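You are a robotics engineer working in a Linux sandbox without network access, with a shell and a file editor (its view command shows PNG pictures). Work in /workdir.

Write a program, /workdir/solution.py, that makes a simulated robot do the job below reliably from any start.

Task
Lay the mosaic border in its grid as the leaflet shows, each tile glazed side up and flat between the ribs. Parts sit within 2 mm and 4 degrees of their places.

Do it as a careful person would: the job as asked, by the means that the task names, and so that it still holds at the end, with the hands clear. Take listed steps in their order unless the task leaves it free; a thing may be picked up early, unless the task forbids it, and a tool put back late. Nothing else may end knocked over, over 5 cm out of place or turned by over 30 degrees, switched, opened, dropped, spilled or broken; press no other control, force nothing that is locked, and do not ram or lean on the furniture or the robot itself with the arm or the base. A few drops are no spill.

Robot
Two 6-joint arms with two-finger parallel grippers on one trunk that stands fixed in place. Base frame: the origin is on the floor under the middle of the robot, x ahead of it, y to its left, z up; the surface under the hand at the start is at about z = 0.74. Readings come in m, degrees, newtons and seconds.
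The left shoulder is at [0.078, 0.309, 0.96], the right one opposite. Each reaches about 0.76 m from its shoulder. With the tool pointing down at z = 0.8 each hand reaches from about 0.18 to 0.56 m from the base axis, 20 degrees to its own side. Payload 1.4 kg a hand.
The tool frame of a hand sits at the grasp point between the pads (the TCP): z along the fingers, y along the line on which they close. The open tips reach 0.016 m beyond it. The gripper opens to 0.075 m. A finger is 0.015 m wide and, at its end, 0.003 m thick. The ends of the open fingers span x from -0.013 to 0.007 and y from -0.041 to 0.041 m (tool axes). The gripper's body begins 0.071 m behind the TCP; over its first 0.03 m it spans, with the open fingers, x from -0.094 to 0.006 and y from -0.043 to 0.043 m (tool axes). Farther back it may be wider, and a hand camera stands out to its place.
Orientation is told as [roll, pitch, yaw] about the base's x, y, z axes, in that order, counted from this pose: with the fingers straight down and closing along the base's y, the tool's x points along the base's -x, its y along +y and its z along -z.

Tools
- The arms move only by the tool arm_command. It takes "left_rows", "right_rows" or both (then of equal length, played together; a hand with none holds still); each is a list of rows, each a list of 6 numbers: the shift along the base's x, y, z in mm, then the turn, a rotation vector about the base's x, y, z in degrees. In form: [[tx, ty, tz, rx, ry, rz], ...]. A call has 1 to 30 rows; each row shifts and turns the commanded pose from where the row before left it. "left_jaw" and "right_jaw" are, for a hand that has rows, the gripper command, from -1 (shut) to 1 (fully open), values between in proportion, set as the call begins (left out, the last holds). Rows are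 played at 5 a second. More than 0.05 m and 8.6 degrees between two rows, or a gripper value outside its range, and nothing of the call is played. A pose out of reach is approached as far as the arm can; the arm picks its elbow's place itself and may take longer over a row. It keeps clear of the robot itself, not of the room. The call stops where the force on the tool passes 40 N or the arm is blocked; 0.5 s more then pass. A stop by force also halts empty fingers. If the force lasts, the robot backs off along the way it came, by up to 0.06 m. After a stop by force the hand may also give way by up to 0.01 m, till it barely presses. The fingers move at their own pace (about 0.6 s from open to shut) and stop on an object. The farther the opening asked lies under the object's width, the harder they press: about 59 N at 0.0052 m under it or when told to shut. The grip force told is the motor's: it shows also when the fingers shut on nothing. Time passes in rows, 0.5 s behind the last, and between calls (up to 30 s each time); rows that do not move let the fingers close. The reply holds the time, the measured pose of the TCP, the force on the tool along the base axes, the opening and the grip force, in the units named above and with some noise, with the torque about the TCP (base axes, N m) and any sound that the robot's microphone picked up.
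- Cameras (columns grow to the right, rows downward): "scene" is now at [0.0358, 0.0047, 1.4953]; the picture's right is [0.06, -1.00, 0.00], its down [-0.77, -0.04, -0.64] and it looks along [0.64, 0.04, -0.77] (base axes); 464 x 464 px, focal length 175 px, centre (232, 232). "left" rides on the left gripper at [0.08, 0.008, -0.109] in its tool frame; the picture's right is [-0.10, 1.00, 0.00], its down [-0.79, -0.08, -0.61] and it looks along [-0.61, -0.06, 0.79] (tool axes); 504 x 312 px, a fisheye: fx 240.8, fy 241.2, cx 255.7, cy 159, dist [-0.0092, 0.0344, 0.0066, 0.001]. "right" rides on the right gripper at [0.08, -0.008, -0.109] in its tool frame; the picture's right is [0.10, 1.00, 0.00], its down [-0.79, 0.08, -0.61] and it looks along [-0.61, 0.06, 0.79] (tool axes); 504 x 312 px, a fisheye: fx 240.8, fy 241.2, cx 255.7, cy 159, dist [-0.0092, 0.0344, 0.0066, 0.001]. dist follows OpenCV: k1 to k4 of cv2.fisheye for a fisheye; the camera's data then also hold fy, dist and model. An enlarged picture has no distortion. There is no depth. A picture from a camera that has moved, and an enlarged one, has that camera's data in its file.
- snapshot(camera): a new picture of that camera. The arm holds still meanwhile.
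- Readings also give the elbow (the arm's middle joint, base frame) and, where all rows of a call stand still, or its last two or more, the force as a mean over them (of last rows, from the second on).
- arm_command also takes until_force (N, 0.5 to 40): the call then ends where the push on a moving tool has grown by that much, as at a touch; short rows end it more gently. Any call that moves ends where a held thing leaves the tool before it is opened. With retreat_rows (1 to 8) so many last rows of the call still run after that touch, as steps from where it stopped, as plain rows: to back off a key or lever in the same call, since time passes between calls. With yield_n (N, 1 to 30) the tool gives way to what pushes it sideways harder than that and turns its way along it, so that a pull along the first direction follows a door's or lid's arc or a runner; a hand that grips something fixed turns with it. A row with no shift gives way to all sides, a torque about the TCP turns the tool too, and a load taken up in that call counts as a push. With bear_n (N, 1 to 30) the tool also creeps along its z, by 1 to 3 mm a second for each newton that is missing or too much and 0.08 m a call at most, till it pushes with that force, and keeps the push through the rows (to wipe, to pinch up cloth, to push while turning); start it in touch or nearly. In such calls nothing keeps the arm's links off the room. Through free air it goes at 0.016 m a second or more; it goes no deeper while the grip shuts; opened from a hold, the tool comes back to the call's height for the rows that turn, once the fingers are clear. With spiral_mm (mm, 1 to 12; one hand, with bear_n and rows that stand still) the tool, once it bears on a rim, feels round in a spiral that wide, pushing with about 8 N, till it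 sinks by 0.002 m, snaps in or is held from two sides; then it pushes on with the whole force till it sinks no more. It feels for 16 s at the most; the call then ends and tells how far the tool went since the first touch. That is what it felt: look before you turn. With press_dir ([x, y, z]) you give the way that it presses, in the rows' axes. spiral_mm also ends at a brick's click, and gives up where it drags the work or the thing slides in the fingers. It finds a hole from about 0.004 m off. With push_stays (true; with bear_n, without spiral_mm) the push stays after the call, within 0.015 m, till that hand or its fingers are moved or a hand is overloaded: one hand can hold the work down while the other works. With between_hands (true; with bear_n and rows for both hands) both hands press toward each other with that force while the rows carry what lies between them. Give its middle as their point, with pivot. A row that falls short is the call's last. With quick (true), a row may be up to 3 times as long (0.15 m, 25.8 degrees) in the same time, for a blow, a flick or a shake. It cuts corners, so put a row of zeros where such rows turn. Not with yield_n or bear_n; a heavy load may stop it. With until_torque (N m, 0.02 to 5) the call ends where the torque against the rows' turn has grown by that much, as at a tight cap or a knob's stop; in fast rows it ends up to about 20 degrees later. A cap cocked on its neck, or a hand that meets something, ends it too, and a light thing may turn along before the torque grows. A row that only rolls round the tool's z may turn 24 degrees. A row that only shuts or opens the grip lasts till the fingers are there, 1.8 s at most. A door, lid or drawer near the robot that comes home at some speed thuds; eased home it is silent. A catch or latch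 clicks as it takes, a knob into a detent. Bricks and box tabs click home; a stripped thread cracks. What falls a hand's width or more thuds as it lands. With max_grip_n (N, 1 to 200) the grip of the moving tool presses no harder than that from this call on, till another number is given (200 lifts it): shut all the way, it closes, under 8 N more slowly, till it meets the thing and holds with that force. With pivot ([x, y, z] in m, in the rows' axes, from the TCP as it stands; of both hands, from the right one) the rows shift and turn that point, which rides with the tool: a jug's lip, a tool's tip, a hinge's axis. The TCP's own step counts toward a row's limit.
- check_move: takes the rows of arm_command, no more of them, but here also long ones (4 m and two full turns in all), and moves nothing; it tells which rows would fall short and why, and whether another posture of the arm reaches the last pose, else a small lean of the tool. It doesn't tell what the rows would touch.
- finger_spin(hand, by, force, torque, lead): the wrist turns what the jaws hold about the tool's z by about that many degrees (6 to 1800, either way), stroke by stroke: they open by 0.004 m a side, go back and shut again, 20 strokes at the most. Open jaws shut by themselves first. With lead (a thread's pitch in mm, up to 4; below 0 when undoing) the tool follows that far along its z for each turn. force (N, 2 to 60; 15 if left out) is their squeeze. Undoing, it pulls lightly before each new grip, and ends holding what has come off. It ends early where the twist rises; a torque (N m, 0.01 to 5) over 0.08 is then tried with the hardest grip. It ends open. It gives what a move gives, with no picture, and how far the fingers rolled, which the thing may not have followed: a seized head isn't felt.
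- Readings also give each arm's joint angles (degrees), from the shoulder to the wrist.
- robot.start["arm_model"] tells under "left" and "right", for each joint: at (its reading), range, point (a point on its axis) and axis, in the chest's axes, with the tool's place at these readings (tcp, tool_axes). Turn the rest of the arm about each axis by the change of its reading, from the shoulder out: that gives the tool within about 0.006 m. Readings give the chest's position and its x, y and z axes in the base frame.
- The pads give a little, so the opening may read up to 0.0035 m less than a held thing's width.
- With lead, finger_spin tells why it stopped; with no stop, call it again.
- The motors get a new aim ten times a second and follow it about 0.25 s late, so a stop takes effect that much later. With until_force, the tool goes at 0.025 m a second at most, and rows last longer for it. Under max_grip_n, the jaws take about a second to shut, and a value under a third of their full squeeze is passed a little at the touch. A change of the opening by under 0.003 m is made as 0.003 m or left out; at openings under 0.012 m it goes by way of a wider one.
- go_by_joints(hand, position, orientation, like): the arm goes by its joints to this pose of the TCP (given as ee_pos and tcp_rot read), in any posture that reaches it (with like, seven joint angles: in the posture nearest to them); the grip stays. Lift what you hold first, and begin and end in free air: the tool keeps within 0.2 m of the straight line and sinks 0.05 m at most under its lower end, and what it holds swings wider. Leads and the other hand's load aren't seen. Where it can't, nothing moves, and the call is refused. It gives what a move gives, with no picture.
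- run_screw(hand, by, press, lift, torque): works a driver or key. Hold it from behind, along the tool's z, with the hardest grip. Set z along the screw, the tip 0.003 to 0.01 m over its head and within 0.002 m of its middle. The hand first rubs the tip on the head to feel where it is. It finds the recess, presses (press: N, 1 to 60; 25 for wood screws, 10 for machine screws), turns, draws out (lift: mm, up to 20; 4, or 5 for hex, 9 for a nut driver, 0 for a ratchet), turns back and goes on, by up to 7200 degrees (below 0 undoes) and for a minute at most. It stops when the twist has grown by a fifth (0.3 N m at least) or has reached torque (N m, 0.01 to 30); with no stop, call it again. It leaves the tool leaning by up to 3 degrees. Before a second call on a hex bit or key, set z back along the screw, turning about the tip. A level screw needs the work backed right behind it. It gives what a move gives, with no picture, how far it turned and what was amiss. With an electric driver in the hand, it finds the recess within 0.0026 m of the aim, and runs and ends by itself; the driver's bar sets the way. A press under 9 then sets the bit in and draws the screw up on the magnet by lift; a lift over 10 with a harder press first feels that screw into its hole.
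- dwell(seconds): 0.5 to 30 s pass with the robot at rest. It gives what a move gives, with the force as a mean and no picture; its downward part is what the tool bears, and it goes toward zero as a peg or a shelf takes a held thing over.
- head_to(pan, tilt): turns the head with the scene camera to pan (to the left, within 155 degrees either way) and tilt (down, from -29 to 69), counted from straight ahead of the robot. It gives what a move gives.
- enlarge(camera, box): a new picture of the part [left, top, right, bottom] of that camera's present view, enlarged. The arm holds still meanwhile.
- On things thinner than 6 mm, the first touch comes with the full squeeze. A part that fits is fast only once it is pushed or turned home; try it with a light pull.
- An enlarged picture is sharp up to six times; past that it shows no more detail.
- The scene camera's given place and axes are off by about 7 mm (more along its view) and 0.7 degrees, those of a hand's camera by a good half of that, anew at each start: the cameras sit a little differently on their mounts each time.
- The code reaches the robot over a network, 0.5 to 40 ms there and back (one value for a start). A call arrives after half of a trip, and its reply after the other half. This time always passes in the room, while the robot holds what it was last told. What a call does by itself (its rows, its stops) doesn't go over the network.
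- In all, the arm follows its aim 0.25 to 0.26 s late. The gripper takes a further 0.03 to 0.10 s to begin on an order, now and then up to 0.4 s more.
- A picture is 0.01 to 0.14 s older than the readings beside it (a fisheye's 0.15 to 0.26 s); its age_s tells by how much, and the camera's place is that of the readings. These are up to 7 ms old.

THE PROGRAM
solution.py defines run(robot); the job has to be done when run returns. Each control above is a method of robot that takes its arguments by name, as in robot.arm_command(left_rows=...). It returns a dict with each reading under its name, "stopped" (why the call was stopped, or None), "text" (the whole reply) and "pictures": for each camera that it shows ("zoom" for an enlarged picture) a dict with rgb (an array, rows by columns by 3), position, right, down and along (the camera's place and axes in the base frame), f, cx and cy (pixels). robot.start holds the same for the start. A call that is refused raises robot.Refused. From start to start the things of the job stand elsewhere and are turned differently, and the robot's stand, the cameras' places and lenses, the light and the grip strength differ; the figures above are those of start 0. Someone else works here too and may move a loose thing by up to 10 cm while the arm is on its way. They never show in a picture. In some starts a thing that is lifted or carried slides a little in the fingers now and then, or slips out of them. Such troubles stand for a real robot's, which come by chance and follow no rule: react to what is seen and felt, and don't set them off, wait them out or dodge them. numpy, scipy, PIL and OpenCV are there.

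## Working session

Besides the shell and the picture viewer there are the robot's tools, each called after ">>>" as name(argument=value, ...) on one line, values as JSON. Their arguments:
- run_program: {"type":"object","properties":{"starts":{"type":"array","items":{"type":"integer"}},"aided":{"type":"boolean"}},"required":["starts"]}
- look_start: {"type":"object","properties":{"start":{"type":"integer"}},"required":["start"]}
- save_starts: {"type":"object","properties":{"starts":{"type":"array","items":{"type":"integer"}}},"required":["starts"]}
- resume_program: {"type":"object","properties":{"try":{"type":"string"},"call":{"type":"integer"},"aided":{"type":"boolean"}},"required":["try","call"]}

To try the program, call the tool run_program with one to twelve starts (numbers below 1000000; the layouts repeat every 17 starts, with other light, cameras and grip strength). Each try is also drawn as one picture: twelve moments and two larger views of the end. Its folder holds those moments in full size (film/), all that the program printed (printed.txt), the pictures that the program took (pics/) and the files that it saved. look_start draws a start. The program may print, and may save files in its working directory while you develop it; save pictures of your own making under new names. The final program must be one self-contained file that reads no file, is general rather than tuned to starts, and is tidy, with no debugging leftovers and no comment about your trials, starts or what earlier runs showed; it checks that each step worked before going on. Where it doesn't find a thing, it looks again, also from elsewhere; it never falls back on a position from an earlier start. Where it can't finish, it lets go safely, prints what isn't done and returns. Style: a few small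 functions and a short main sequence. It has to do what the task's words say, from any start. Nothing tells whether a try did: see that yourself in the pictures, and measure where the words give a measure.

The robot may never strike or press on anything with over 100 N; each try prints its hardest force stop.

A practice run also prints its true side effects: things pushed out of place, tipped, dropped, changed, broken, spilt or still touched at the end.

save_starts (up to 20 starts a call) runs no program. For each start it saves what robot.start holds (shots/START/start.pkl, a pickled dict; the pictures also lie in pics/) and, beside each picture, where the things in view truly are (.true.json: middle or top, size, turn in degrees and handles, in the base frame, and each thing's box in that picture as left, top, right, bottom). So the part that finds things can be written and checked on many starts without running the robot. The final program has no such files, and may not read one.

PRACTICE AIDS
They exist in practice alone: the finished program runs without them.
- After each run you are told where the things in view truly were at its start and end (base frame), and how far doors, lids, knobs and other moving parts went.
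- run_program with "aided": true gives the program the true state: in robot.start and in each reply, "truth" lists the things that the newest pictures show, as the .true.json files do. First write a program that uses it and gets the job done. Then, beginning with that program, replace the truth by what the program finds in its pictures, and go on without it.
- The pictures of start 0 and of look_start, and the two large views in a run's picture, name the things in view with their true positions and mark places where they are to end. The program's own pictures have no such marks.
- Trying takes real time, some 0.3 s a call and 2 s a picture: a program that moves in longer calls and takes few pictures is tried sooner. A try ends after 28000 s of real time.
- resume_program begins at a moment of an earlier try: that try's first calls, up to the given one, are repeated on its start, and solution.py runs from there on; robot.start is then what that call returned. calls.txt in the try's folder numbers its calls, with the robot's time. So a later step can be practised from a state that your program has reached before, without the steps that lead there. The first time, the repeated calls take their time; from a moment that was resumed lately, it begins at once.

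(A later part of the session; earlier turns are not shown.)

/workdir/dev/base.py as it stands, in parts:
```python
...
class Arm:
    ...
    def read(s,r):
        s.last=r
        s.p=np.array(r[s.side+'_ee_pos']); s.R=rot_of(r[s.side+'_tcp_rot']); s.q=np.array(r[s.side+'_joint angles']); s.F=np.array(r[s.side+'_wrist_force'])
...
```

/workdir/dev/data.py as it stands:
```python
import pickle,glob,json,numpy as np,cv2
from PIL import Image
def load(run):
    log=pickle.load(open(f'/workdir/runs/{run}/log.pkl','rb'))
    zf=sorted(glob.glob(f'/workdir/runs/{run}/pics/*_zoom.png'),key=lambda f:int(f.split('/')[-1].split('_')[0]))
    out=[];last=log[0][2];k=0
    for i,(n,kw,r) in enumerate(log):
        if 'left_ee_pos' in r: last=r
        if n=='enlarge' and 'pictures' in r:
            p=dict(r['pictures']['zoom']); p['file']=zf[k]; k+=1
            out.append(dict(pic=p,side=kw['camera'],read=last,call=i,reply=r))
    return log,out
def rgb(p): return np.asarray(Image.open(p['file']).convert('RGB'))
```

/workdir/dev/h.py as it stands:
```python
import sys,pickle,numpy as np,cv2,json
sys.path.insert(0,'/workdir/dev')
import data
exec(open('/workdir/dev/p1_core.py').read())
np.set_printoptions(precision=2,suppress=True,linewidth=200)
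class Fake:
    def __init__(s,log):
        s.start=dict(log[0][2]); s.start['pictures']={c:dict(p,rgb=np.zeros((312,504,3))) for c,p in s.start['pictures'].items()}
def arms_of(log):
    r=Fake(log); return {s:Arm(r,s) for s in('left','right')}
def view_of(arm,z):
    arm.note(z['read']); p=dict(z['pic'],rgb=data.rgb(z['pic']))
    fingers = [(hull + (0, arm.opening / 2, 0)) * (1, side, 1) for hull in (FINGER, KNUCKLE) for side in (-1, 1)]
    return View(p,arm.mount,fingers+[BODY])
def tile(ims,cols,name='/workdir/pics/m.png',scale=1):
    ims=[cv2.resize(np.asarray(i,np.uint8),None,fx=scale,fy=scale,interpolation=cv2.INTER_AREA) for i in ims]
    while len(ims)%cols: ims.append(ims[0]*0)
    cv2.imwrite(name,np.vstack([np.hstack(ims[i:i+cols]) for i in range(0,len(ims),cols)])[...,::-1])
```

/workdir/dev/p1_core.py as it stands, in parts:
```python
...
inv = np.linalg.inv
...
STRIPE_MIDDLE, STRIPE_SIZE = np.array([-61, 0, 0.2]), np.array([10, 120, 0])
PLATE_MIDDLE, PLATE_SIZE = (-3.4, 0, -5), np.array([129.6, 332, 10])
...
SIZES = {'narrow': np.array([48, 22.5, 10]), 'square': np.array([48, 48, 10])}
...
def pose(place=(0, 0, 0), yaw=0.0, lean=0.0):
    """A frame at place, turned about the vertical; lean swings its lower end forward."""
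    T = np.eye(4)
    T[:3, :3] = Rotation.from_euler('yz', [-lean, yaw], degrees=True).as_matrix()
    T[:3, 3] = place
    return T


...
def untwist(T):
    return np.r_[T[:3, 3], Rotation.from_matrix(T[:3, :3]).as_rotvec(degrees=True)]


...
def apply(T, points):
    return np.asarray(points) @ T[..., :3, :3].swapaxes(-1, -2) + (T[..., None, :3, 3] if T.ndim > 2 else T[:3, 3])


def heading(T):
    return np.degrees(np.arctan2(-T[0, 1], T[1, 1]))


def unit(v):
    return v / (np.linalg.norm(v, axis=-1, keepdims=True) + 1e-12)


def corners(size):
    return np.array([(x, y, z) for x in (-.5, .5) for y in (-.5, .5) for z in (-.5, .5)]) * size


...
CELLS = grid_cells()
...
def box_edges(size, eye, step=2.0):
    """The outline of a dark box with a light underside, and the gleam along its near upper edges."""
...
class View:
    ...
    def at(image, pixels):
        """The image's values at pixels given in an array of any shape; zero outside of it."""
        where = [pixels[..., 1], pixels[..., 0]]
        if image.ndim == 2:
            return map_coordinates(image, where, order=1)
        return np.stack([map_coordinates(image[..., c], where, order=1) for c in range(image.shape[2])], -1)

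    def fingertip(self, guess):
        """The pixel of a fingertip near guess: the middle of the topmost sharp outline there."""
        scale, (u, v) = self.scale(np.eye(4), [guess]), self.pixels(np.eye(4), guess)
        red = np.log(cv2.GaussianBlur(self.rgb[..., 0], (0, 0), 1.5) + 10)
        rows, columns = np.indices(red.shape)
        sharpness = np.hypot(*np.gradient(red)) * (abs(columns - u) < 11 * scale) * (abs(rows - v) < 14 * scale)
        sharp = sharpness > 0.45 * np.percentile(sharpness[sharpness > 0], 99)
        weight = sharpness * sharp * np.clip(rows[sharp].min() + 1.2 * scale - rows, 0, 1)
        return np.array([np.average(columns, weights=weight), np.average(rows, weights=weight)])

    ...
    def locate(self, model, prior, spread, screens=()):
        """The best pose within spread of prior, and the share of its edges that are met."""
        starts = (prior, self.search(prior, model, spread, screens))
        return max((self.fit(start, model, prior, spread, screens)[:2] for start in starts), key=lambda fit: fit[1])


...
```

>>> run_program(starts=[2,3,5,7,8,9], aided=true)

```text
start 2: the program ran to its end; ended at 79 s after 56 calls; force stops 0; side effects: none; picture: runs/013_start2/film.png
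truly, at the start (base frame, m): mosaic grid middle [0.46, -0.02, 0.756], turned -90.0 degrees; square mosaic tile middle [0.505, -0.242, 0.754], turned -89.0 degrees; narrow mosaic tile middle [0.421, 0.284, 0.754], turned -92.0 degrees; square mosaic tile middle [0.589, -0.324, 0.754], turned -91.0 degrees; narrow mosaic tile middle [0.505, 0.202, 0.754], turned -86.0 degrees; square mosaic tile middle [0.587, -0.12, 0.754], turned -87.0 degrees; narrow mosaic tile middle [0.421, -0.324, 0.754], turned -87.0 degrees; square mosaic tile middle [0.524, -0.314, 0.754], turned 172.0 degrees; narrow mosaic tile middle [0.589, 0.202, 0.754], turned -90.0 degrees; square mosaic tile middle [0.505, 0.284, 0.754], turned -89.0 degrees; square mosaic tile middle [0.587, 0.08, 0.754], turned -94.0 degrees; narrow mosaic tile middle [0.404, -0.232, 0.754], turned 57.0 degrees; square mosaic tile middle [0.421, 0.202, 0.754], turned -92.0 degrees; narrow mosaic tile middle [0.577, -0.04, 0.754], turned 13.0 degrees; square mosaic tile middle [0.589, 0.284, 0.754], turned -93.0 degrees; square mosaic tile middle [0.589, -0.242, 0.754], turned -89.0 degrees
truly, at the end (base frame, m): mosaic grid middle [0.46, -0.02, 0.756], turned -90.0 degrees; square mosaic tile middle [0.505, -0.242, 0.754], turned -89.0 degrees; narrow mosaic tile middle [0.421, 0.284, 0.754], turned -92.0 degrees; square mosaic tile middle [0.589, -0.324, 0.754], turned -91.0 degrees; narrow mosaic tile middle [0.505, 0.202, 0.754], turned -86.0 degrees; narrow mosaic tile middle [0.421, -0.324, 0.754], turned -87.0 degrees; square mosaic tile middle [0.524, -0.314, 0.754], turned 172.0 degrees; narrow mosaic tile middle [0.589, 0.202, 0.754], turned -90.0 degrees; square mosaic tile middle [0.505, 0.284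, 0.754], turned -89.0 degrees; square mosaic tile middle [0.587, 0.08, 0.754], turned -94.0 degrees; narrow mosaic tile middle [0.404, -0.232, 0.754], turned 57.0 degrees; square mosaic tile middle [0.421, 0.202, 0.754], turned -92.0 degrees; narrow mosaic tile middle [0.577, -0.04, 0.754], turned 13.0 degrees; square mosaic tile middle [0.589, 0.284, 0.754], turned -93.0 degrees; square mosaic tile middle [0.589, -0.242, 0.754], turned -89.0 degrees
left [-0.23  4.5  -3.14  0.6   2.19 -0.95] 0.85
left [ 1.41 -0.8   1.59  0.17  0.14  0.05] 0.85
left [0.77 1.36 0.35 0.13 0.09 0.03] 0.78
left [0.65 2.07 0.62 0.11 0.08 0.31] 0.8
right [ 1.3  -4.81 -3.26 -1.99  1.08  0.53] 0.95
right [ 0.63  1.5   2.11 -0.38  0.11  0.09] 0.92
right [-0.29 -1.47 -0.48 -0.54  0.1   0.11] 0.83
right [ 0.85 -1.3   1.23 -0.07  0.04 -0.15] 0.81

start 3: the program ran to its end; ended at 76 s after 56 calls; force stops 0; side effects: none; picture: runs/013_start3/film.png
truly, at the start (base frame, m): mosaic grid middle [0.46, 0.08, 0.756], turned -90.0 degrees; square mosaic tile middle [0.505, -0.142, 0.754], turned -89.0 degrees; narrow mosaic tile middle [0.445, 0.389, 0.754], turned -69.0 degrees; square mosaic tile middle [0.589, -0.224, 0.754], turned -91.0 degrees; narrow mosaic tile middle [0.505, 0.302, 0.754], turned -86.0 degrees; square mosaic tile middle [0.587, -0.02, 0.754], turned -87.0 degrees; narrow mosaic tile middle [0.421, -0.224, 0.754], turned -87.0 degrees; square mosaic tile middle [0.505, -0.224, 0.754], turned -91.0 degrees; narrow mosaic tile middle [0.589, 0.302, 0.754], turned -90.0 degrees; square mosaic tile middle [0.518, 0.373, 0.754], turned 105.0 degrees; square mosaic tile middle [0.587, 0.18, 0.754], turned -94.0 degrees; narrow mosaic tile middle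 [0.421, -0.142, 0.754], turned -90.0 degrees; square mosaic tile middle [0.421, 0.302, 0.754], turned -92.0 degrees; narrow mosaic tile middle [0.587, 0.08, 0.754], turned -87.0 degrees; square mosaic tile middle [0.589, 0.384, 0.754], turned -93.0 degrees; square mosaic tile middle [0.589, -0.142, 0.754], turned -89.0 degrees
truly, at the end (base frame, m): mosaic grid middle [0.46, 0.08, 0.756], turned -90.0 degrees; square mosaic tile middle [0.505, -0.142, 0.754], turned -89.0 degrees; narrow mosaic tile middle [0.445, 0.389, 0.754], turned -69.0 degrees; square mosaic tile middle [0.589, -0.224, 0.754], turned -91.0 degrees; narrow mosaic tile middle [0.505, 0.302, 0.754], turned -86.0 degrees; square mosaic tile middle [0.587, -0.02, 0.754], turned -87.0 degrees; narrow mosaic tile middle [0.421, -0.224, 0.754], turned -87.0 degrees; square mosaic tile middle [0.505, -0.224, 0.754], turned -91.0 degrees; narrow mosaic tile middle [0.589, 0.302, 0.754], turned -90.0 degrees; square mosaic tile middle [0.518, 0.373, 0.754], turned 105.0 degrees; square mosaic tile middle [0.587, 0.18, 0.754], turned -94.0 degrees; narrow mosaic tile middle [0.421, -0.142, 0.754], turned -90.0 degrees; square mosaic tile middle [0.421, 0.302, 0.754], turned -92.0 degrees; narrow mosaic tile middle [0.587, 0.08, 0.754], turned -87.0 degrees; square mosaic tile middle [0.589, 0.384, 0.754], turned -93.0 degrees; square mosaic tile middle [0.589, -0.142, 0.754], turned -89.0 degrees
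left [ 2.39 -7.96  1.93 -1.17 -4.96  3.05] 0.89
left [-1.81 -0.54  0.72  0.19  0.04 -0.14] 0.86
left [-2.45  1.28 -0.26  0.12  0.09 -0.22] 0.83
left [-0.03  2.12  0.71  0.11 -0.03  0.21] 0.85
right [ 2.14 -9.09 -4.03 -3.41  1.54 -0.03] 0.92
right [ 1.58  1.71  2.13 -0.29 -0.02 -0.06] 0.89
right [-1.32 -1.14 -0.22 -0.13  0.13 -0.01] 0.82
right [ 1.27 -0.38  1.11 -0.1   0.1  -0.26] 0.9

start 5: the program ran to its end; ended at 76 s after 56 calls; force stops 0; side effects: none; picture: runs/013_start5/film.png
truly, at the start (base frame, m): mosaic grid middle [0.46, -0.02, 0.756], turned -90.0 degrees; square mosaic tile middle [0.505, -0.242, 0.754], turned -89.0 degrees; narrow mosaic tile middle [0.401, 0.267, 0.754], turned 30.0 degrees; square mosaic tile middle [0.589, -0.324, 0.754], turned -91.0 degrees; narrow mosaic tile middle [0.505, 0.202, 0.754], turned -86.0 degrees; square mosaic tile middle [0.587, -0.12, 0.754], turned -87.0 degrees; narrow mosaic tile middle [0.403, -0.342, 0.754], turned 0.0 degrees; square mosaic tile middle [0.505, -0.324, 0.754], turned -91.0 degrees; narrow mosaic tile middle [0.589, 0.202, 0.754], turned -90.0 degrees; square mosaic tile middle [0.505, 0.284, 0.754], turned -89.0 degrees; square mosaic tile middle [0.587, 0.08, 0.754], turned -94.0 degrees; narrow mosaic tile middle [0.421, -0.242, 0.754], turned -90.0 degrees; square mosaic tile middle [0.421, 0.202, 0.754], turned -92.0 degrees; narrow mosaic tile middle [0.569, -0.028, 0.754], turned 9.0 degrees; square mosaic tile middle [0.589, 0.284, 0.754], turned -93.0 degrees; square mosaic tile middle [0.589, -0.242, 0.754], turned -89.0 degrees
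truly, at the end (base frame, m): mosaic grid middle [0.46, -0.02, 0.756], turned -90.0 degrees; square mosaic tile middle [0.505, -0.242, 0.754], turned -89.0 degrees; narrow mosaic tile middle [0.401, 0.267, 0.754], turned 30.0 degrees; square mosaic tile middle [0.589, -0.324, 0.754], turned -91.0 degrees; narrow mosaic tile middle [0.505, 0.202, 0.754], turned -86.0 degrees; square mosaic tile middle [0.587, -0.12, 0.754], turned -87.0 degrees; narrow mosaic tile middle [0.403, -0.342, 0.754], turned 0.0 degrees; square mosaic tile middle [0.505, -0.324, 0.754], turned -91.0 degrees; narrow mosaic tile middle [0.589, 0.202, 0.754], turned -90.0 degrees; square mosaic tile middle [0.505, 0.284, 0.754], turned -89.0 degrees; square mosaic tile middle [0.587, 0.08, 0.754], turned -94.0 degrees; narrow mosaic tile middle [0.421, -0.242, 0.754], turned -90.0 degrees; square mosaic tile middle [0.421, 0.202, 0.754], turned -92.0 degrees; narrow mosaic tile middle [0.569, -0.028, 0.754], turned 9.0 degrees; square mosaic tile middle [0.589, 0.284, 0.754], turned -93.0 degrees; square mosaic tile middle [0.589, -0.242, 0.754], turned -89.0 degrees
left [ 0.08 -8.15 -0.36 -3.   -1.71  4.87] 0.8
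left [-0.3   0.51  1.34  0.4  -0.11  0.21] 0.87
left [-4.03  0.66 -0.54 -0.23  0.06 -0.36] 0.83
left [ 1.25  1.47  0.81  0.06 -0.05  0.29] 0.86
right [ 1.53 -0.91 -2.27 -0.82 -1.33  1.87] 0.89
right [-0.02 -0.09  2.35  0.12  0.23  0.06] 0.89
right [-0.38 -1.54 -0.67 -0.7   0.07  0.14] 0.79
right [ 0.46 -1.3   0.9  -0.    0.1  -0.21] 0.84

start 7: the program ran to its end; ended at 79 s after 56 calls; force stops 0; side effects: none; picture: runs/013_start7/film.png
truly, at the start (base frame, m): mosaic grid middle [0.459, -0.015, 0.756], turned -92.0 degrees; square mosaic tile middle [0.495, -0.239, 0.754], turned -91.0 degrees; narrow mosaic tile middle [0.432, 0.29, 0.754], turned -94.0 degrees; square mosaic tile middle [0.576, -0.324, 0.754], turned -93.0 degrees; narrow mosaic tile middle [0.513, 0.205, 0.754], turned -88.0 degrees; square mosaic tile middle [0.582, -0.1, 0.754], turned -122.0 degrees; narrow mosaic tile middle [0.408, -0.318, 0.754], turned -89.0 degrees; square mosaic tile middle [0.492, -0.321, 0.754], turned -93.0 degrees; narrow mosaic tile middle [0.596, 0.202, 0.754], turned -92.0 degrees; square mosaic tile middle [0.516, 0.287, 0.754], turned -91.0 degrees; square mosaic tile middle [0.59, 0.08, 0.754], turned -96.0 degrees; narrow mosaic tile middle [0.412, -0.236, 0.754], turned -92.0 degrees; square mosaic tile middle [0.429, 0.208, 0.754], turned -94.0 degrees; narrow mosaic tile middle [0.586, -0.02, 0.754], turned -89.0 degrees; square mosaic tile middle [0.612, 0.266, 0.754], turned -177.0 degrees; square mosaic tile middle [0.579, -0.242, 0.754], turned -91.0 degrees
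truly, at the end (base frame, m): mosaic grid middle [0.459, -0.015, 0.756], turned -92.0 degrees; square mosaic tile middle [0.495, -0.239, 0.754], turned -91.0 degrees; narrow mosaic tile middle [0.432, 0.29, 0.754], turned -94.0 degrees; square mosaic tile middle [0.576, -0.324, 0.754], turned -93.0 degrees; narrow mosaic tile middle [0.513, 0.205, 0.754], turned -88.0 degrees; square mosaic tile middle [0.582, -0.1, 0.754], turned -122.0 degrees; narrow mosaic tile middle [0.408, -0.318, 0.754], turned -89.0 degrees; square mosaic tile middle [0.492, -0.321, 0.754], turned -93.0 degrees; narrow mosaic tile middle [0.596, 0.202, 0.754], turned -92.0 degrees; square mosaic tile middle [0.516, 0.287, 0.754], turned -91.0 degrees; square mosaic tile middle [0.59, 0.08, 0.754], turned -96.0 degrees; narrow mosaic tile middle [0.412, -0.236, 0.754], turned -92.0 degrees; square mosaic tile middle [0.429, 0.208, 0.754], turned -94.0 degrees; narrow mosaic tile middle [0.586, -0.02, 0.754], turned -89.0 degrees; square mosaic tile middle [0.612, 0.266, 0.754], turned -177.0 degrees; square mosaic tile middle [0.579, -0.242, 0.754], turned -91.0 degrees
left [-0.22  8.28 -4.8   0.19  4.46  3.47] 0.87
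left [ 1.74 -1.8   2.36  0.14  0.24  0.04] 0.87
left [-1.53  0.6   0.1  -0.25  0.04 -0.29] 0.83
left [1.11 1.24 1.15 0.11 0.11 0.29] 0.83
right [ 1.97  9.07  0.92  1.67 -4.63  1.72] 0.88
right [-2.37 -1.18  1.27 -0.17 -0.03  0.  ] 0.91
right [-0.38 -1.48 -0.04 -0.41  0.46  0.07] 0.82
right [-0.4  -1.25  0.77 -0.14  0.04 -0.18] 0.79

start 8: the program ran to its end; ended at 78 s after 56 calls; force stops 0; side effects: none; picture: runs/013_start8/film.png
truly, at the start (base frame, m): mosaic grid middle [0.46, -0.07, 0.756], turned -90.0 degrees; square mosaic tile middle [0.505, -0.292, 0.754], turned -89.0 degrees; narrow mosaic tile middle [0.41, 0.25, 0.754], turned 18.0 degrees; square mosaic tile middle [0.606, -0.361, 0.754], turned 67.0 degrees; narrow mosaic tile middle [0.505, 0.152, 0.754], turned -86.0 degrees; square mosaic tile middle [0.587, -0.17, 0.754], turned -87.0 degrees; narrow mosaic tile middle [0.421, -0.374, 0.754], turned -87.0 degrees; square mosaic tile middle [0.505, -0.374, 0.754], turned -91.0 degrees; narrow mosaic tile middle [0.589, 0.152, 0.754], turned -90.0 degrees; square mosaic tile middle [0.505, 0.234, 0.754], turned -89.0 degrees; square mosaic tile middle [0.587, 0.03, 0.754], turned -94.0 degrees; narrow mosaic tile middle [0.421, -0.292, 0.754], turned -90.0 degrees; square mosaic tile middle [0.421, 0.152, 0.754], turned -92.0 degrees; narrow mosaic tile middle [0.587, -0.07, 0.754], turned -87.0 degrees; square mosaic tile middle [0.589, 0.234, 0.754], turned -93.0 degrees; square mosaic tile middle [0.589, -0.292, 0.754], turned -89.0 degrees
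truly, at the end (base frame, m): mosaic grid middle [0.46, -0.07, 0.756], turned -90.0 degrees; square mosaic tile middle [0.505, -0.292, 0.754], turned -89.0 degrees; narrow mosaic tile middle [0.41, 0.25, 0.754], turned 18.0 degrees; square mosaic tile middle [0.606, -0.361, 0.754], turned 67.0 degrees; narrow mosaic tile middle [0.505, 0.152, 0.754], turned -86.0 degrees; square mosaic tile middle [0.587, -0.17, 0.754], turned -87.0 degrees; narrow mosaic tile middle [0.421, -0.374, 0.754], turned -87.0 degrees; square mosaic tile middle [0.505, -0.374, 0.754], turned -91.0 degrees; narrow mosaic tile middle [0.589, 0.152, 0.754], turned -90.0 degrees; square mosaic tile middle [0.505, 0.234, 0.754], turned -89.0 degrees; square mosaic tile middle [0.587, 0.03, 0.754], turned -94.0 degrees; narrow mosaic tile middle [0.421, -0.292, 0.754], turned -90.0 degrees; square mosaic tile middle [0.421, 0.152, 0.754], turned -92.0 degrees; narrow mosaic tile middle [0.587, -0.07, 0.754], turned -87.0 degrees; square mosaic tile middle [0.589, 0.234, 0.754], turned -93.0 degrees; square mosaic tile middle [0.589, -0.292, 0.754], turned -89.0 degrees
left [ 0.78 -0.66 -3.07  0.36 -0.7   0.05] 0.88
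left [ 0.81 -0.88  2.32  0.29  0.19  0.21] 0.89
left [-0.83  2.04 -1.37  0.4   0.15 -0.07] 0.74
left [ 1.03  1.66  0.99  0.08 -0.03  0.32] 0.81
right [ 0.03 -4.44 -2.89 -0.53  1.85  0.27] 0.9
right [ 0.63  1.66  2.17 -0.03 -0.26  0.03] 0.92
right [-0.12 -0.39 -0.94 -0.61  0.25  0.06] 0.78
right [ 0.84 -1.02  0.09 -0.16  0.08 -0.19] 0.86

start 9: the program ran to its end; ended at 77 s after 56 calls; force stops 0; side effects: none; picture: runs/013_start9/film.png
truly, at the start (base frame, m): mosaic grid middle [0.46, 0.08, 0.756], turned -90.0 degrees; square mosaic tile middle [0.505, -0.142, 0.754], turned -89.0 degrees; narrow mosaic tile middle [0.421, 0.384, 0.754], turned -92.0 degrees; square mosaic tile middle [0.589, -0.224, 0.754], turned -91.0 degrees; narrow mosaic tile middle [0.517, 0.312, 0.754], turned 86.0 degrees; square mosaic tile middle [0.587, -0.02, 0.754], turned -87.0 degrees; narrow mosaic tile middle [0.421, -0.224, 0.754], turned -87.0 degrees; square mosaic tile middle [0.505, -0.224, 0.754], turned -91.0 degrees; narrow mosaic tile middle [0.589, 0.302, 0.754], turned -90.0 degrees; square mosaic tile middle [0.505, 0.384, 0.754], turned -89.0 degrees; square mosaic tile middle [0.587, 0.18, 0.754], turned -94.0 degrees; narrow mosaic tile middle [0.421, -0.16, 0.754], turned -143.0 degrees; square mosaic tile middle [0.421, 0.302, 0.754], turned -92.0 degrees; narrow mosaic tile middle [0.587, 0.08, 0.754], turned -87.0 degrees; square mosaic tile middle [0.606, 0.393, 0.754], turned 155.0 degrees; square mosaic tile middle [0.605, -0.144, 0.754], turned -47.0 degrees
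truly, at the end (base frame, m): mosaic grid middle [0.46, 0.08, 0.756], turned -90.0 degrees; square mosaic tile middle [0.505, -0.142, 0.754], turned -89.0 degrees; narrow mosaic tile middle [0.421, 0.384, 0.754], turned -92.0 degrees; square mosaic tile middle [0.589, -0.224, 0.754], turned -91.0 degrees; narrow mosaic tile middle [0.517, 0.312, 0.754], turned 86.0 degrees; square mosaic tile middle [0.587, -0.02, 0.754], turned -87.0 degrees; narrow mosaic tile middle [0.421, -0.224, 0.754], turned -87.0 degrees; square mosaic tile middle [0.505, -0.224, 0.754], turned -91.0 degrees; narrow mosaic tile middle [0.589, 0.302, 0.754], turned -90.0 degrees; square mosaic tile middle [0.505, 0.384, 0.754], turned -89.0 degrees; square mosaic tile middle [0.587, 0.18, 0.754], turned -94.0 degrees; narrow mosaic tile middle [0.421, -0.16, 0.754], turned -143.0 degrees; square mosaic tile middle [0.421, 0.302, 0.754], turned -92.0 degrees; narrow mosaic tile middle [0.587, 0.08, 0.754], turned -87.0 degrees; square mosaic tile middle [0.606, 0.393, 0.754], turned 155.0 degrees; square mosaic tile middle [0.605, -0.144, 0.754], turned -47.0 degrees
left [ 1.29  0.25 -1.25 -0.26 -0.41  3.04] 0.85
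left [ 0.04 -2.36  1.3   0.19  0.26 -0.06] 0.84
left [-0.75  0.2   0.17  0.14  0.1  -0.14] 0.83
left [0.31 1.09 0.25 0.14 0.07 0.26] 0.86
right [-2.82  3.89 -1.18  1.48 -1.24  3.65] 0.87
right [ 0.38 -1.45  1.96 -0.08  0.03 -0.16] 0.9
right [-0.46 -1.95 -1.33 -0.47  0.44  0.04] 0.81
right [ 0.15 -1.01  0.71 -0.07  0.08 -0.23] 0.83
```

```bash
cd /workdir/dev && cat > ds.py <<'E'
from h import *
import glob
def dataset(pattern='013_*'):
    for d in sorted(glob.glob('/workdir/runs/'+pattern)):
        run=d.split('/')[-1];log,zs=data.load(run);arms=arms_of(log);N=pickle.load(open(d+'/notes.pkl','rb'))
        byc={z['call']:z for z in zs};out=[]
        for n in N['notes']:
            a=arms[n['side']];a.mount=n['mount'];n['view']=view_of(a,byc[n['call']]);out.append(n)
        yield run,N['G'],N['truth'],out
E
cat > t16.py <<'E'
from ds import *
ims=[]
for run,G,tr,ns in dataset():
    if run.endswith(sys.argv[1]):
        ims=[n['view'].rgb for n in ns if n['tag'] in('search','survey','leaflet')]
        print([(n['tag'],n['side'],untwist(n['H']).round()) for n in ns if n['tag'] in('search','survey','leaflet')])
tile(ims,4,scale=.75)
E
python3 t16.py 3
```

```text
[('search', 'left', array([398.,  60., 961.,  -0.,  -5.,  -0.])), ('search', 'right', array([405., -56., 960.,   1.,  -6.,   0.])), ('survey', 'left', array([420., 330., 891.,   0.,  -5.,  -0.])), ('survey', 'left', array([524., 331., 886.,   0., -15.,  -0.])), ('survey', 'left', array([515., 138., 882.,  -0., -20.,  -0.])), ('survey', 'left', array([504.,  20., 876.,  -0., -25.,  -0.])), ('leaflet', 'left', array([586.,  60., 893.,  -0., -50.,   0.])), ('leaflet', 'left', array([541.,  61., 957.,   0., -45.,  -0.])), ('survey', 'right', array([ 526., -170.,  883.,    0.,  -15.,    0.])), ('survey', 'right',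 array([ 434., -172.,  890.,   -0.,    0.,    0.])), ('survey', 'right', array([322.,   0., 892.,   1.,  -0.,   0.]))]
```

View /workdir/pics/m.png

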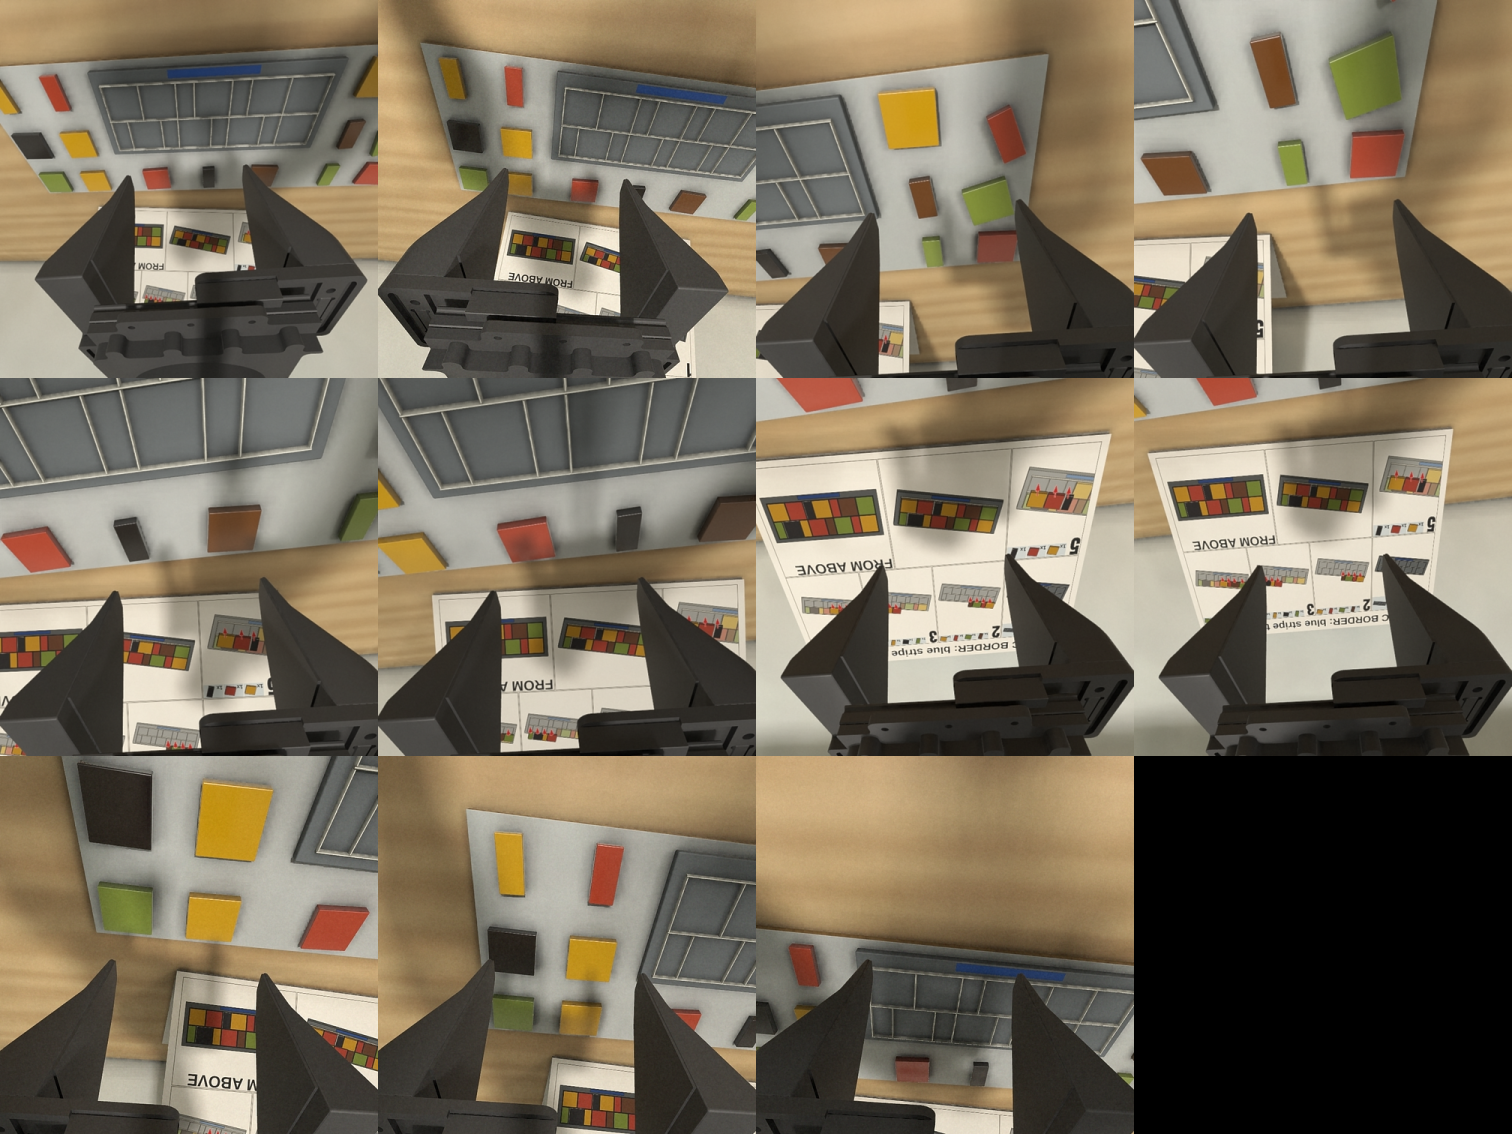

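```bash
cd /workdir/dev && python3 - <<'E'
import re
s=open('p1_core.py').read()
s=s.replace('''    def fingertip(self, guess):''','''    def overhead(self, plane, step=2, extent=280):
        """The picture redrawn on the x-y plane of a pose: the points, their tones, and which of them show."""
        points = np.mgrid[-extent:extent:step, -extent:extent:step, :1].transpose(3, 1, 2, 0)[0].astype(float)
        pixels = self.pixels(plane, points)
        return points, self.at(self.tone, pixels), self.at(self.free, pixels) > 0

    def fingertip(self, guess):''')
open('p1_core.py','w').write(s)
E
cat > p2_find.py <<'E'


# ---------------------------------------------------------------- finding things

def grid_guesses(view, plane):
    """Poses of the grid that a blue stripe on this plane would stand for."""
    points, tone, shown = view.overhead(plane, extent=400)
    blue = np.log((tone[..., 2] + 1) / (tone[..., 0] + 1))
    count, labels = cv2.connectedComponents((shown & (blue > max(0.15, 0.6 * blue[shown].max()))).astype(np.uint8))
    for label in range(1, count):
        blob = points[labels == label]
        if len(blob) > 100:
            spreads, axes = np.linalg.eigh(np.cov(blob[:, :2].T))
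            if 0.7 < np.sqrt(12 * spreads[1]) / STRIPE_SIZE[1] < 1.3:
                yaw = np.degrees(np.arctan(-axes[0, 1] / axes[1, 1]))
                yield plane @ pose(blob.mean(0), yaw) @ pose(-STRIPE_MIDDLE)


def tile_guesses(view, plane, step=2):
    """Shapes and poses of evenly coloured patches on this plane that stand out on all four sides, best first."""
    points, tone, shown = view.overhead(plane, step)
    offsets = np.mgrid[-48:49:step, -48:49:step, :1].transpose(3, 1, 2, 0)[0]
    scores, kinds = [], [(shape, yaw) for shape, turn in (('narrow', 180), ('square', 90)) for yaw in range(0, turn, 10)]

    def mean(image, region):
        return cv2.filter2D(image.astype(np.float32), -1, region / region.sum(), borderType=cv2.BORDER_CONSTANT)

    for shape, yaw in kinds:
        local = apply(pose(yaw=-yaw), offsets)[..., :2]
        beyond = abs(local) - SIZES[shape][:2] / 2
        inside = (beyond < -3).all(2)
        sides = [(abs(beyond[..., k] - 8) < 3) & (beyond[..., 1 - k] < 0) & (sign * local[..., k] > 0)
                 for k in (0, 1) for sign in (-1, 1)]
        colour = mean(tone, inside)
        contrast = np.sort([np.linalg.norm(colour - mean(tone, side), axis=2) for side in sides], 0)[:2].mean(0)
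        roughness = np.sqrt(abs(mean(tone ** 2, inside) - colour ** 2).sum(2))
        scores.append((contrast - 1.5 * roughness) * (mean(shown, (beyond < 5).all(2)) > 0.99))
    best, which = np.max(scores, 0), np.argmax(scores, 0)
    while best.max() > 0.8:
        peak = np.unravel_index(best.argmax(), best.shape)
        shape, yaw = kinds[which[peak]]
        yield shape, plane @ pose(points[peak], yaw), best.max()
        best[np.linalg.norm(points - points[peak], axis=2) < 22] = 0


def patch(size):
    """Points spread over the middle of a tile's top."""
    return np.array([(x, y, 0.5) for x in np.linspace(-0.3, 0.3, 7) for y in np.linspace(-0.25, 0.25, 7)]) * size


def read_leaflet(view):
    """The cells' colours in the leaflet's view from above, relative to its paper; None if that isn't seen."""
    rgb = cv2.GaussianBlur(view.rgb, (0, 0), 0.8)
    paper = cv2.GaussianBlur(cv2.morphologyEx(rgb, cv2.MORPH_CLOSE, np.ones((91, 91))), (0, 0), 5) + 1
    printed = cv2.morphologyEx(((rgb / paper).min(2) < 0.6).astype(np.uint8), cv2.MORPH_OPEN, np.ones((5, 5)))
    plate = (corners(PLATE_SIZE)[[0, 2, 6, 4]] + PLATE_MIDDLE)[:, :2].astype(np.float32)
    patches = [apply(cell, patch(SIZES[shape])) for shape, cell in CELLS] + [STRIPE_MIDDLE + patch(STRIPE_SIZE)]
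    readings = []
    for outline in cv2.findContours(printed, cv2.RETR_LIST, cv2.CHAIN_APPROX_NONE)[0]:
        quad = cv2.approxPolyDP(cv2.convexHull(outline), 0.03 * cv2.arcLength(outline, True), True)[:, 0]
        if len(quad) == 4 and cv2.contourArea(quad) > 2500:
            quad = quad[np.argsort(np.arctan2(*(quad - quad.mean(0)).T[::-1]))].astype(np.float32)
            pixels = cv2.perspectiveTransform(np.array(patches)[..., :2], cv2.getPerspectiveTransform(plate, quad))
            samples = view.at(rgb / paper, pixels)
            colours = np.median(samples, 1)
            if colours[-1, 2] > 1.5 * colours[-1, 0] and view.at(view.free, pixels).all():
                readings.append((samples[:-1].std(1).max(1).mean(), colours[:-1]))
    return sorted(readings, key=lambda r: r[0])
E
cat > t17.py <<'E'
from ds import *
import time
exec(open('p2_find.py').read())
COL={(589,304):'R',(589,222):'G',(505,304):'G',(505,222):'B',(421,304):'R',(421,222):'Y',(587,100):'B',(587,0):'K',(587,-100):'R',(589,-222):'Y',(589,-304):'G',(505,-222):'Y',(505,-304):'K',(421,-222):'R',(421,-304):'Y'}
out=[];leaf=[]
for run,G,tr,ns in dataset(sys.argv[1] if len(sys.argv)>1 else '013_*'):
    T=[(t['name'].split()[0],pose(np.multiply(t['centre'],1000),t['yaw']+90)) for t in tr if 'tile' in t['name']]
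    col=[min(COL.items(),key=lambda kv:np.linalg.norm(np.subtract(kv[0],apply(inv(G),P[:3,3])[:2]+(463.4,0))))[1] for s,P in T]
    print(run);seen={};false=[]
    for n in ns:
        v,H=n['view'],n['H']
        if n['tag']=='search':
            for g in grid_guesses(v,inv(H)@pose((400,0,759))):
                g2,share=v.locate(grid_edges,g,[6,6,10,3,3,3])
                print('  grid',untwist(inv(G)@H@g).round(1),untwist(inv(G)@H@g2).round(1),round(share,2))
        if n['tag']=='leaflet':
            r=read_leaflet(v);print('  leaflet',[round(float(x[0]),3) for x in r]);leaf+=[(run,x[1]) for x in r[:1]]
        if n['tag']=='survey':
            t0=time.time()
            for shape,P,score in tile_guesses(v,inv(H)@pose((H[0,3],H[1,3],754))):
                size=SIZES[shape];P2,share=v.locate(lambda eye:box_edges(size,eye),P,[4,4,1.5,.3,.3,6])
                W=H@P2;i=np.argmin([np.linalg.norm(W[:3,3]-t[1][:3,3]) for t in T]);d=untwist(inv(T[i][1])@W)
                if np.linalg.norm(d[:2])<12 and shape==T[i][0]:
                    dy=(heading(W)-heading(T[i][1])+45)%90-45
                    rgb=np.median(v.at(v.rgb,v.pixels(P2,patch(size))),0)
                    ring=np.array([(np.cos(a),np.sin(a),0) for a in np.linspace(0,6.28,60)])*(size/2+16)-(0,0,5)
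                    px=v.pixels(P2,ring);ring=v.at(v.rgb,px)[v.at(v.free,px)>0]
                    out.append(dict(run=run,col=col[i],rgb=rgb,ring=ring,score=score,share=share,d=d,dy=dy,i=i,sight=unit(apply(inv(P2),v.eye)),all=v.rgb[v.free>0][::50]))
                    seen.setdefault(i,[]).append(share)
                else: false.append((shape,apply(inv(G),W[:3,3])[:2].round().tolist(),round(float(score),1),round(float(share),2)))
    print('  found',len(seen),'worst best share %.2f'%min(max(s) for s in seen.values()),'n false',len(false),sorted(false,key=lambda f:-f[3])[:4],'t',round(time.time()-t0,1))
pickle.dump((out,leaf),open('cols.pkl','wb'))
print('score',np.percentile([o['score'] for o in out],[0,5,50]),'share',np.percentile([o['share'] for o in out],[0,5,50]),'err',np.percentile(np.abs([np.r_[o['d'][:3],o['dy']] for o in out]),[50,95,100],axis=0))
E
time python3 t17.py
```

```text
013_start2
  grid [ 2.  10.4 -0.2  0.   0.  -1.1] [ 0.6 11.5  6.   2.2 -0.6 -0.7] 0.91
  leaflet [0.014]
  leaflet [0.012]
  found 15 worst best share 0.67 n false 113 [('narrow', [127.0, -211.0], 1.8, 0.57), ('narrow', [40.0, 290.0], 2.1, 0.47), ('narrow', [41.0, -257.0], 2.1, 0.47), ('narrow', [-57.0, -180.0], 1.3, 0.45)] t 7.3
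013_start3
  grid [-13.8  16.5  -0.2  -0.   -0.   -3.4] [-14.7  16.3  -1.5   1.6   4.8  -3. ] 0.87
  grid [ 2.2 19.4 -0.2 -0.   0.  -1. ] [-0.1 17.5 10.8  3.  -1.4  0.1] 0.92
  leaflet [0.005, 0.089]
  leaflet [0.007, 0.083]
  found 15 worst best share 0.71 n false 152 [('narrow', [291.0, -217.0], 2.1, 0.72), ('narrow', [294.0, -156.0], 3.1, 0.71), ('narrow', [40.0, -290.0], 4.7, 0.66), ('narrow', [-57.0, -325.0], 1.4, 0.58)] t 4.3
013_start5
  grid [-13.3  10.1  -0.2   0.    0.   -5.7] [-12.9  11.   -3.3   2.3   1.8  -5. ] 0.89
  grid [-5.  -0.8 -0.2  0.   0.  -2. ] [-5.8  0.2  1.8  0.7  1.6 -2. ] 0.87
  leaflet [0.019, 0.082]
  leaflet [0.01, 0.086]
  found 15 worst best share 0.46 n false 139 [('narrow', [112.0, 102.0], 1.9, 0.67), ('narrow', [300.0, 239.0], 2.2, 0.57), ('narrow', [194.0, 249.0], 1.0, 0.49), ('narrow', [289.0, 176.0], 1.9, 0.48)] t 6.7
013_start7
  grid [  8.2 -14.2  -0.2   0.    0.   -3.6] [  6.7 -13.4   8.5  -0.2  -3.8  -3.7] 0.84
  grid [-14.4 -22.3  -0.2  -0.    0.   -1.1] [-14.8 -20.5  -3.6  -2.2   4.4  -1.8] 0.92
  leaflet [0.008]
  leaflet [0.007, 0.078]
  found 15 worst best share 0.64 n false 167 [('narrow', [308.0, -33.0], 3.5, 0.75), ('narrow', [40.0, 292.0], 2.0, 0.59), ('narrow', [113.0, -74.0], 1.7, 0.57), ('narrow', [113.0, -73.0], 0.8, 0.54)] t 8.8
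013_start8
  grid [-2.4 -2.8 -0.2 -0.  -0.   0. ] [-3.7 -1.1  3.5 -0.5  0.7 -0.1] 0.88
  grid [ 5.6 10.9 -0.2  0.  -0.  -0.1] [ 4.7 10.2  5.   1.4 -1.3 -0.2] 0.86
  leaflet [0.008]
  leaflet [0.011, 0.07]
  found 14 worst best share 0.45 n false 140 [('narrow', [311.0, -148.0], 2.1, 0.66), ('narrow', [317.0, -56.0], 2.9, 0.65), ('narrow', [116.0, 102.0], 1.8, 0.63), ('square', [37.0, -29.0], 0.9, 0.63)] t 4.9
013_start9
  grid [-1.  -2.6 -0.2 -0.   0.  -2.8] [-1.5 -3.   1.6 -0.4  0.6 -3. ] 0.86
  grid [  3.5 -16.3  -0.2  -0.   -0.   -3. ] [  4.6 -13.8  -4.4  -2.    1.4  -3.6] 0.88
  leaflet [0.011]
  leaflet [0.016, 0.088]
  found 14 worst best share 0.56 n false 148 [('narrow', [41.0, 293.0], 2.4, 0.61), ('narrow', [40.0, -143.0], 1.0, 0.56), ('narrow', [136.0, -215.0], 1.0, 0.54), ('narrow', [127.0, 89.0], 1.5, 0.53)] t 7.1
score [0.82 1.37 3.91] share [0.05 0.15 0.78] err [[ 1.23  1.25  0.38  0.4 ]
 [ 4.37  3.73  1.31 21.46]
 [10.28 11.3   2.17 44.28]]
real	5m3.181s
user	5m1.624s
sys	0m1.584s
```

```bash
cd /workdir/dev && cat > t18.py <<'E'
from ds import *
exec(open('p2_find.py').read())
ims=[]
for run,G,tr,ns in dataset('013_start[2589]'):
    for n in ns:
        v,H=n['view'],n['H']
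        if run[-1]=='2' and n['tag']=='search': ims.append(v.rgb[:330])
        if run[-1]!='2' and n['tag']=='survey' and H[0,3]>400:
            im=v.rgb.copy().astype(np.uint8)
            for shape,P,score in tile_guesses(v,inv(H)@pose((H[0,3],H[1,3],754))):
                if score<1.3: break
                q=v.pixels(P,corners(SIZES[shape]*(1,1,0))[[0,2,6,4]]).round().astype(np.int32)
                cv2.polylines(im,[q],True,(0,255,255));cv2.putText(im,'%.1f'%score,tuple(q.mean(0).astype(int).tolist()),0,.6,(255,255,255),2)
            ims.append(im[:330])
tile(ims,4,scale=.75)
E
time python3 t18.py
```

```text
real	0m42.105s
user	0m42.135s
sys	0m0.124s
```

View /workdir/pics/m.png

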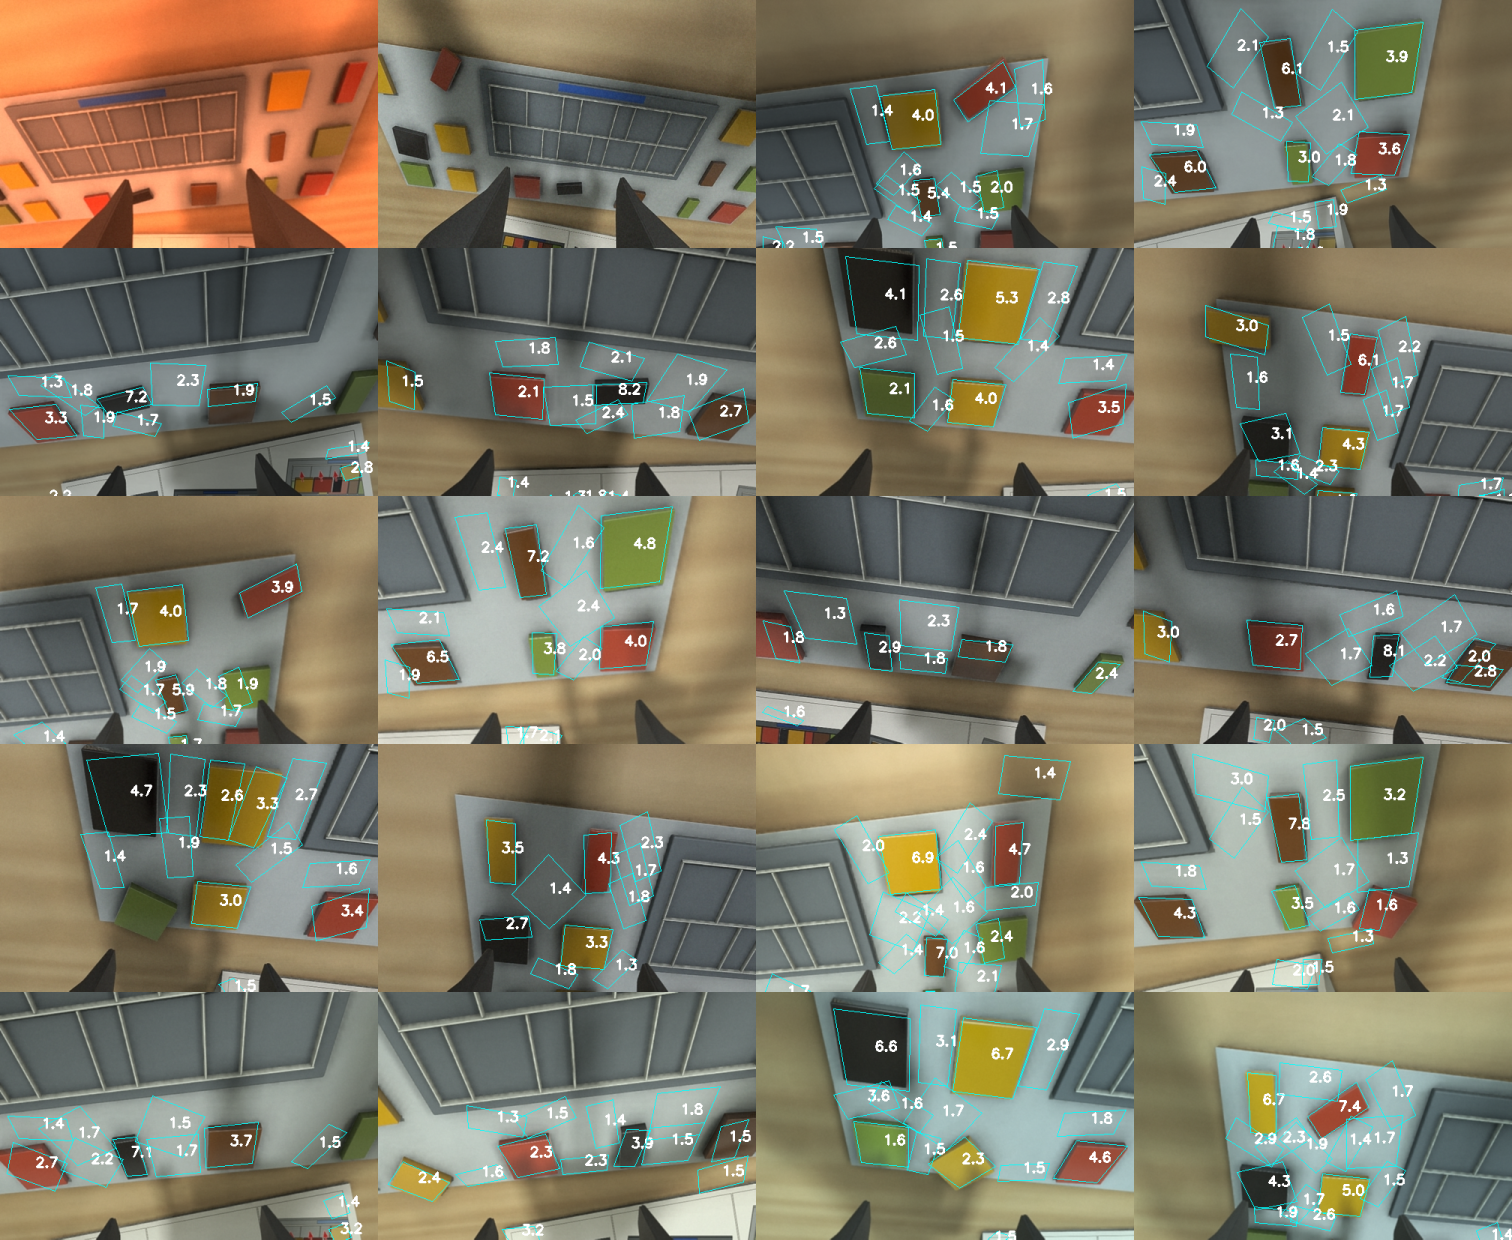

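```bash
cd /workdir/dev && cat > t19.py <<'E'
from ds import *
ims=[]
for run,G,tr,ns in dataset():
    for side in('left','right'):
        r=[]
        for n in ns:
            if n['side']==side:
                v,H=n['view'],n['H']
                P=inv(H)@G
                pts=np.array([c[:3,3]*(1,1,0) for s,c in CELLS]);px=v.pixels(P,pts);ok=v.at(v.free,px)>0
                if ok.sum()>1:
                    m=np.median(v.at(v.rgb,px)[ok],0);r.append('%s %3d %.2f %.2f'%(n['tag'][:2],m[1],m[0]/m[1],m[2]/m[1]))
        print(run[4:],side[0],' | '.join(r))
    if run[-1]=='2': ims=[n['view'].rgb for n in ns if n['side']=='left']
tile(ims,5,scale=.5)
E
time python3 t19.py
```

```text
start2 l se  93 1.60 0.72 | gr  83 1.64 0.71 | gr  92 1.62 0.73 | gr  78 1.64 0.71 | gr  87 1.65 0.72 | su  92 1.61 0.70 | su  97 1.64 0.72 | su  61 1.68 0.69
start2 r se  83 0.95 0.96 | gr  74 0.93 1.01 | gr  83 0.92 1.03 | gr  62 0.92 1.00 | gr  81 0.89 1.00 | su  83 0.93 1.02 | su  99 0.90 1.01
start3 l se  95 0.98 0.97 | gr 120 1.02 0.92 | gr 108 0.97 0.98 | gr  93 0.97 0.97 | gr 111 0.97 0.98 | su 109 0.97 0.98 | su 111 0.97 0.98 | su  97 0.97 0.98
start3 r se  92 1.00 0.96 | gr  89 0.96 0.96 | gr  99 0.97 0.96 | gr  81 0.99 0.96 | gr 103 0.99 0.98 | su 100 0.95 0.97 | su  74 0.99 0.97
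start5 l se  84 0.91 1.02 | gr  82 0.91 1.02 | gr  88 0.90 1.04 | gr  70 0.89 1.03 | gr  78 0.90 1.04 | su  85 0.89 1.03 | su  78 0.90 1.05 | su  68 0.89 1.02
start5 r se  78 0.92 1.02 | gr  77 0.92 1.01 | gr  83 0.93 1.01 | gr  58 0.92 1.00 | gr  80 0.93 1.03 | su  80 0.92 1.02 | su  87 0.92 1.02
start7 l se  94 0.87 1.03 | gr  97 0.87 1.08 | gr  89 0.87 1.09 | gr  70 0.87 1.06 | gr  83 0.87 1.09 | su  80 0.85 1.07 | su  89 0.87 1.07 | su  68 0.88 1.07
start7 r se  83 0.91 1.03 | gr  80 0.90 1.05 | gr  92 0.90 1.05 | gr  63 0.89 1.04 | gr 104 0.91 1.06 | su  82 0.90 1.05 | su 108 0.90 1.06
start8 l se 116 0.93 1.02 | gr 112 0.93 1.02 | gr 109 0.92 1.02 | gr  96 0.93 1.02 | gr 105 0.92 1.01 | su 109 0.93 1.02
start8 r se  79 0.92 1.05 | gr  92 0.91 1.04 | gr  88 0.92 1.04 | gr  72 0.92 1.02 | gr  97 0.92 1.04 | su  89 0.93 1.04 | su  93 0.92 1.03 | su  91 0.93 1.03 | su  58 0.91 1.02
start9 l se  93 0.91 0.96 | gr  95 0.91 0.99 | gr 101 0.92 0.99 | gr  90 0.91 0.98 | gr 106 0.91 0.99 | su 123 0.92 0.99 | su 104 0.92 0.99 | su 109 0.92 0.99 | su  71 0.91 0.98
start9 r se 101 0.84 1.03 | gr  99 0.83 1.03 | gr  99 0.83 1.03 | gr  82 0.83 1.02 | gr  99 0.83 1.03 | su 107 0.83 1.03
real	0m1.410s
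user	0m1.488s
sys	0m0.120s
```

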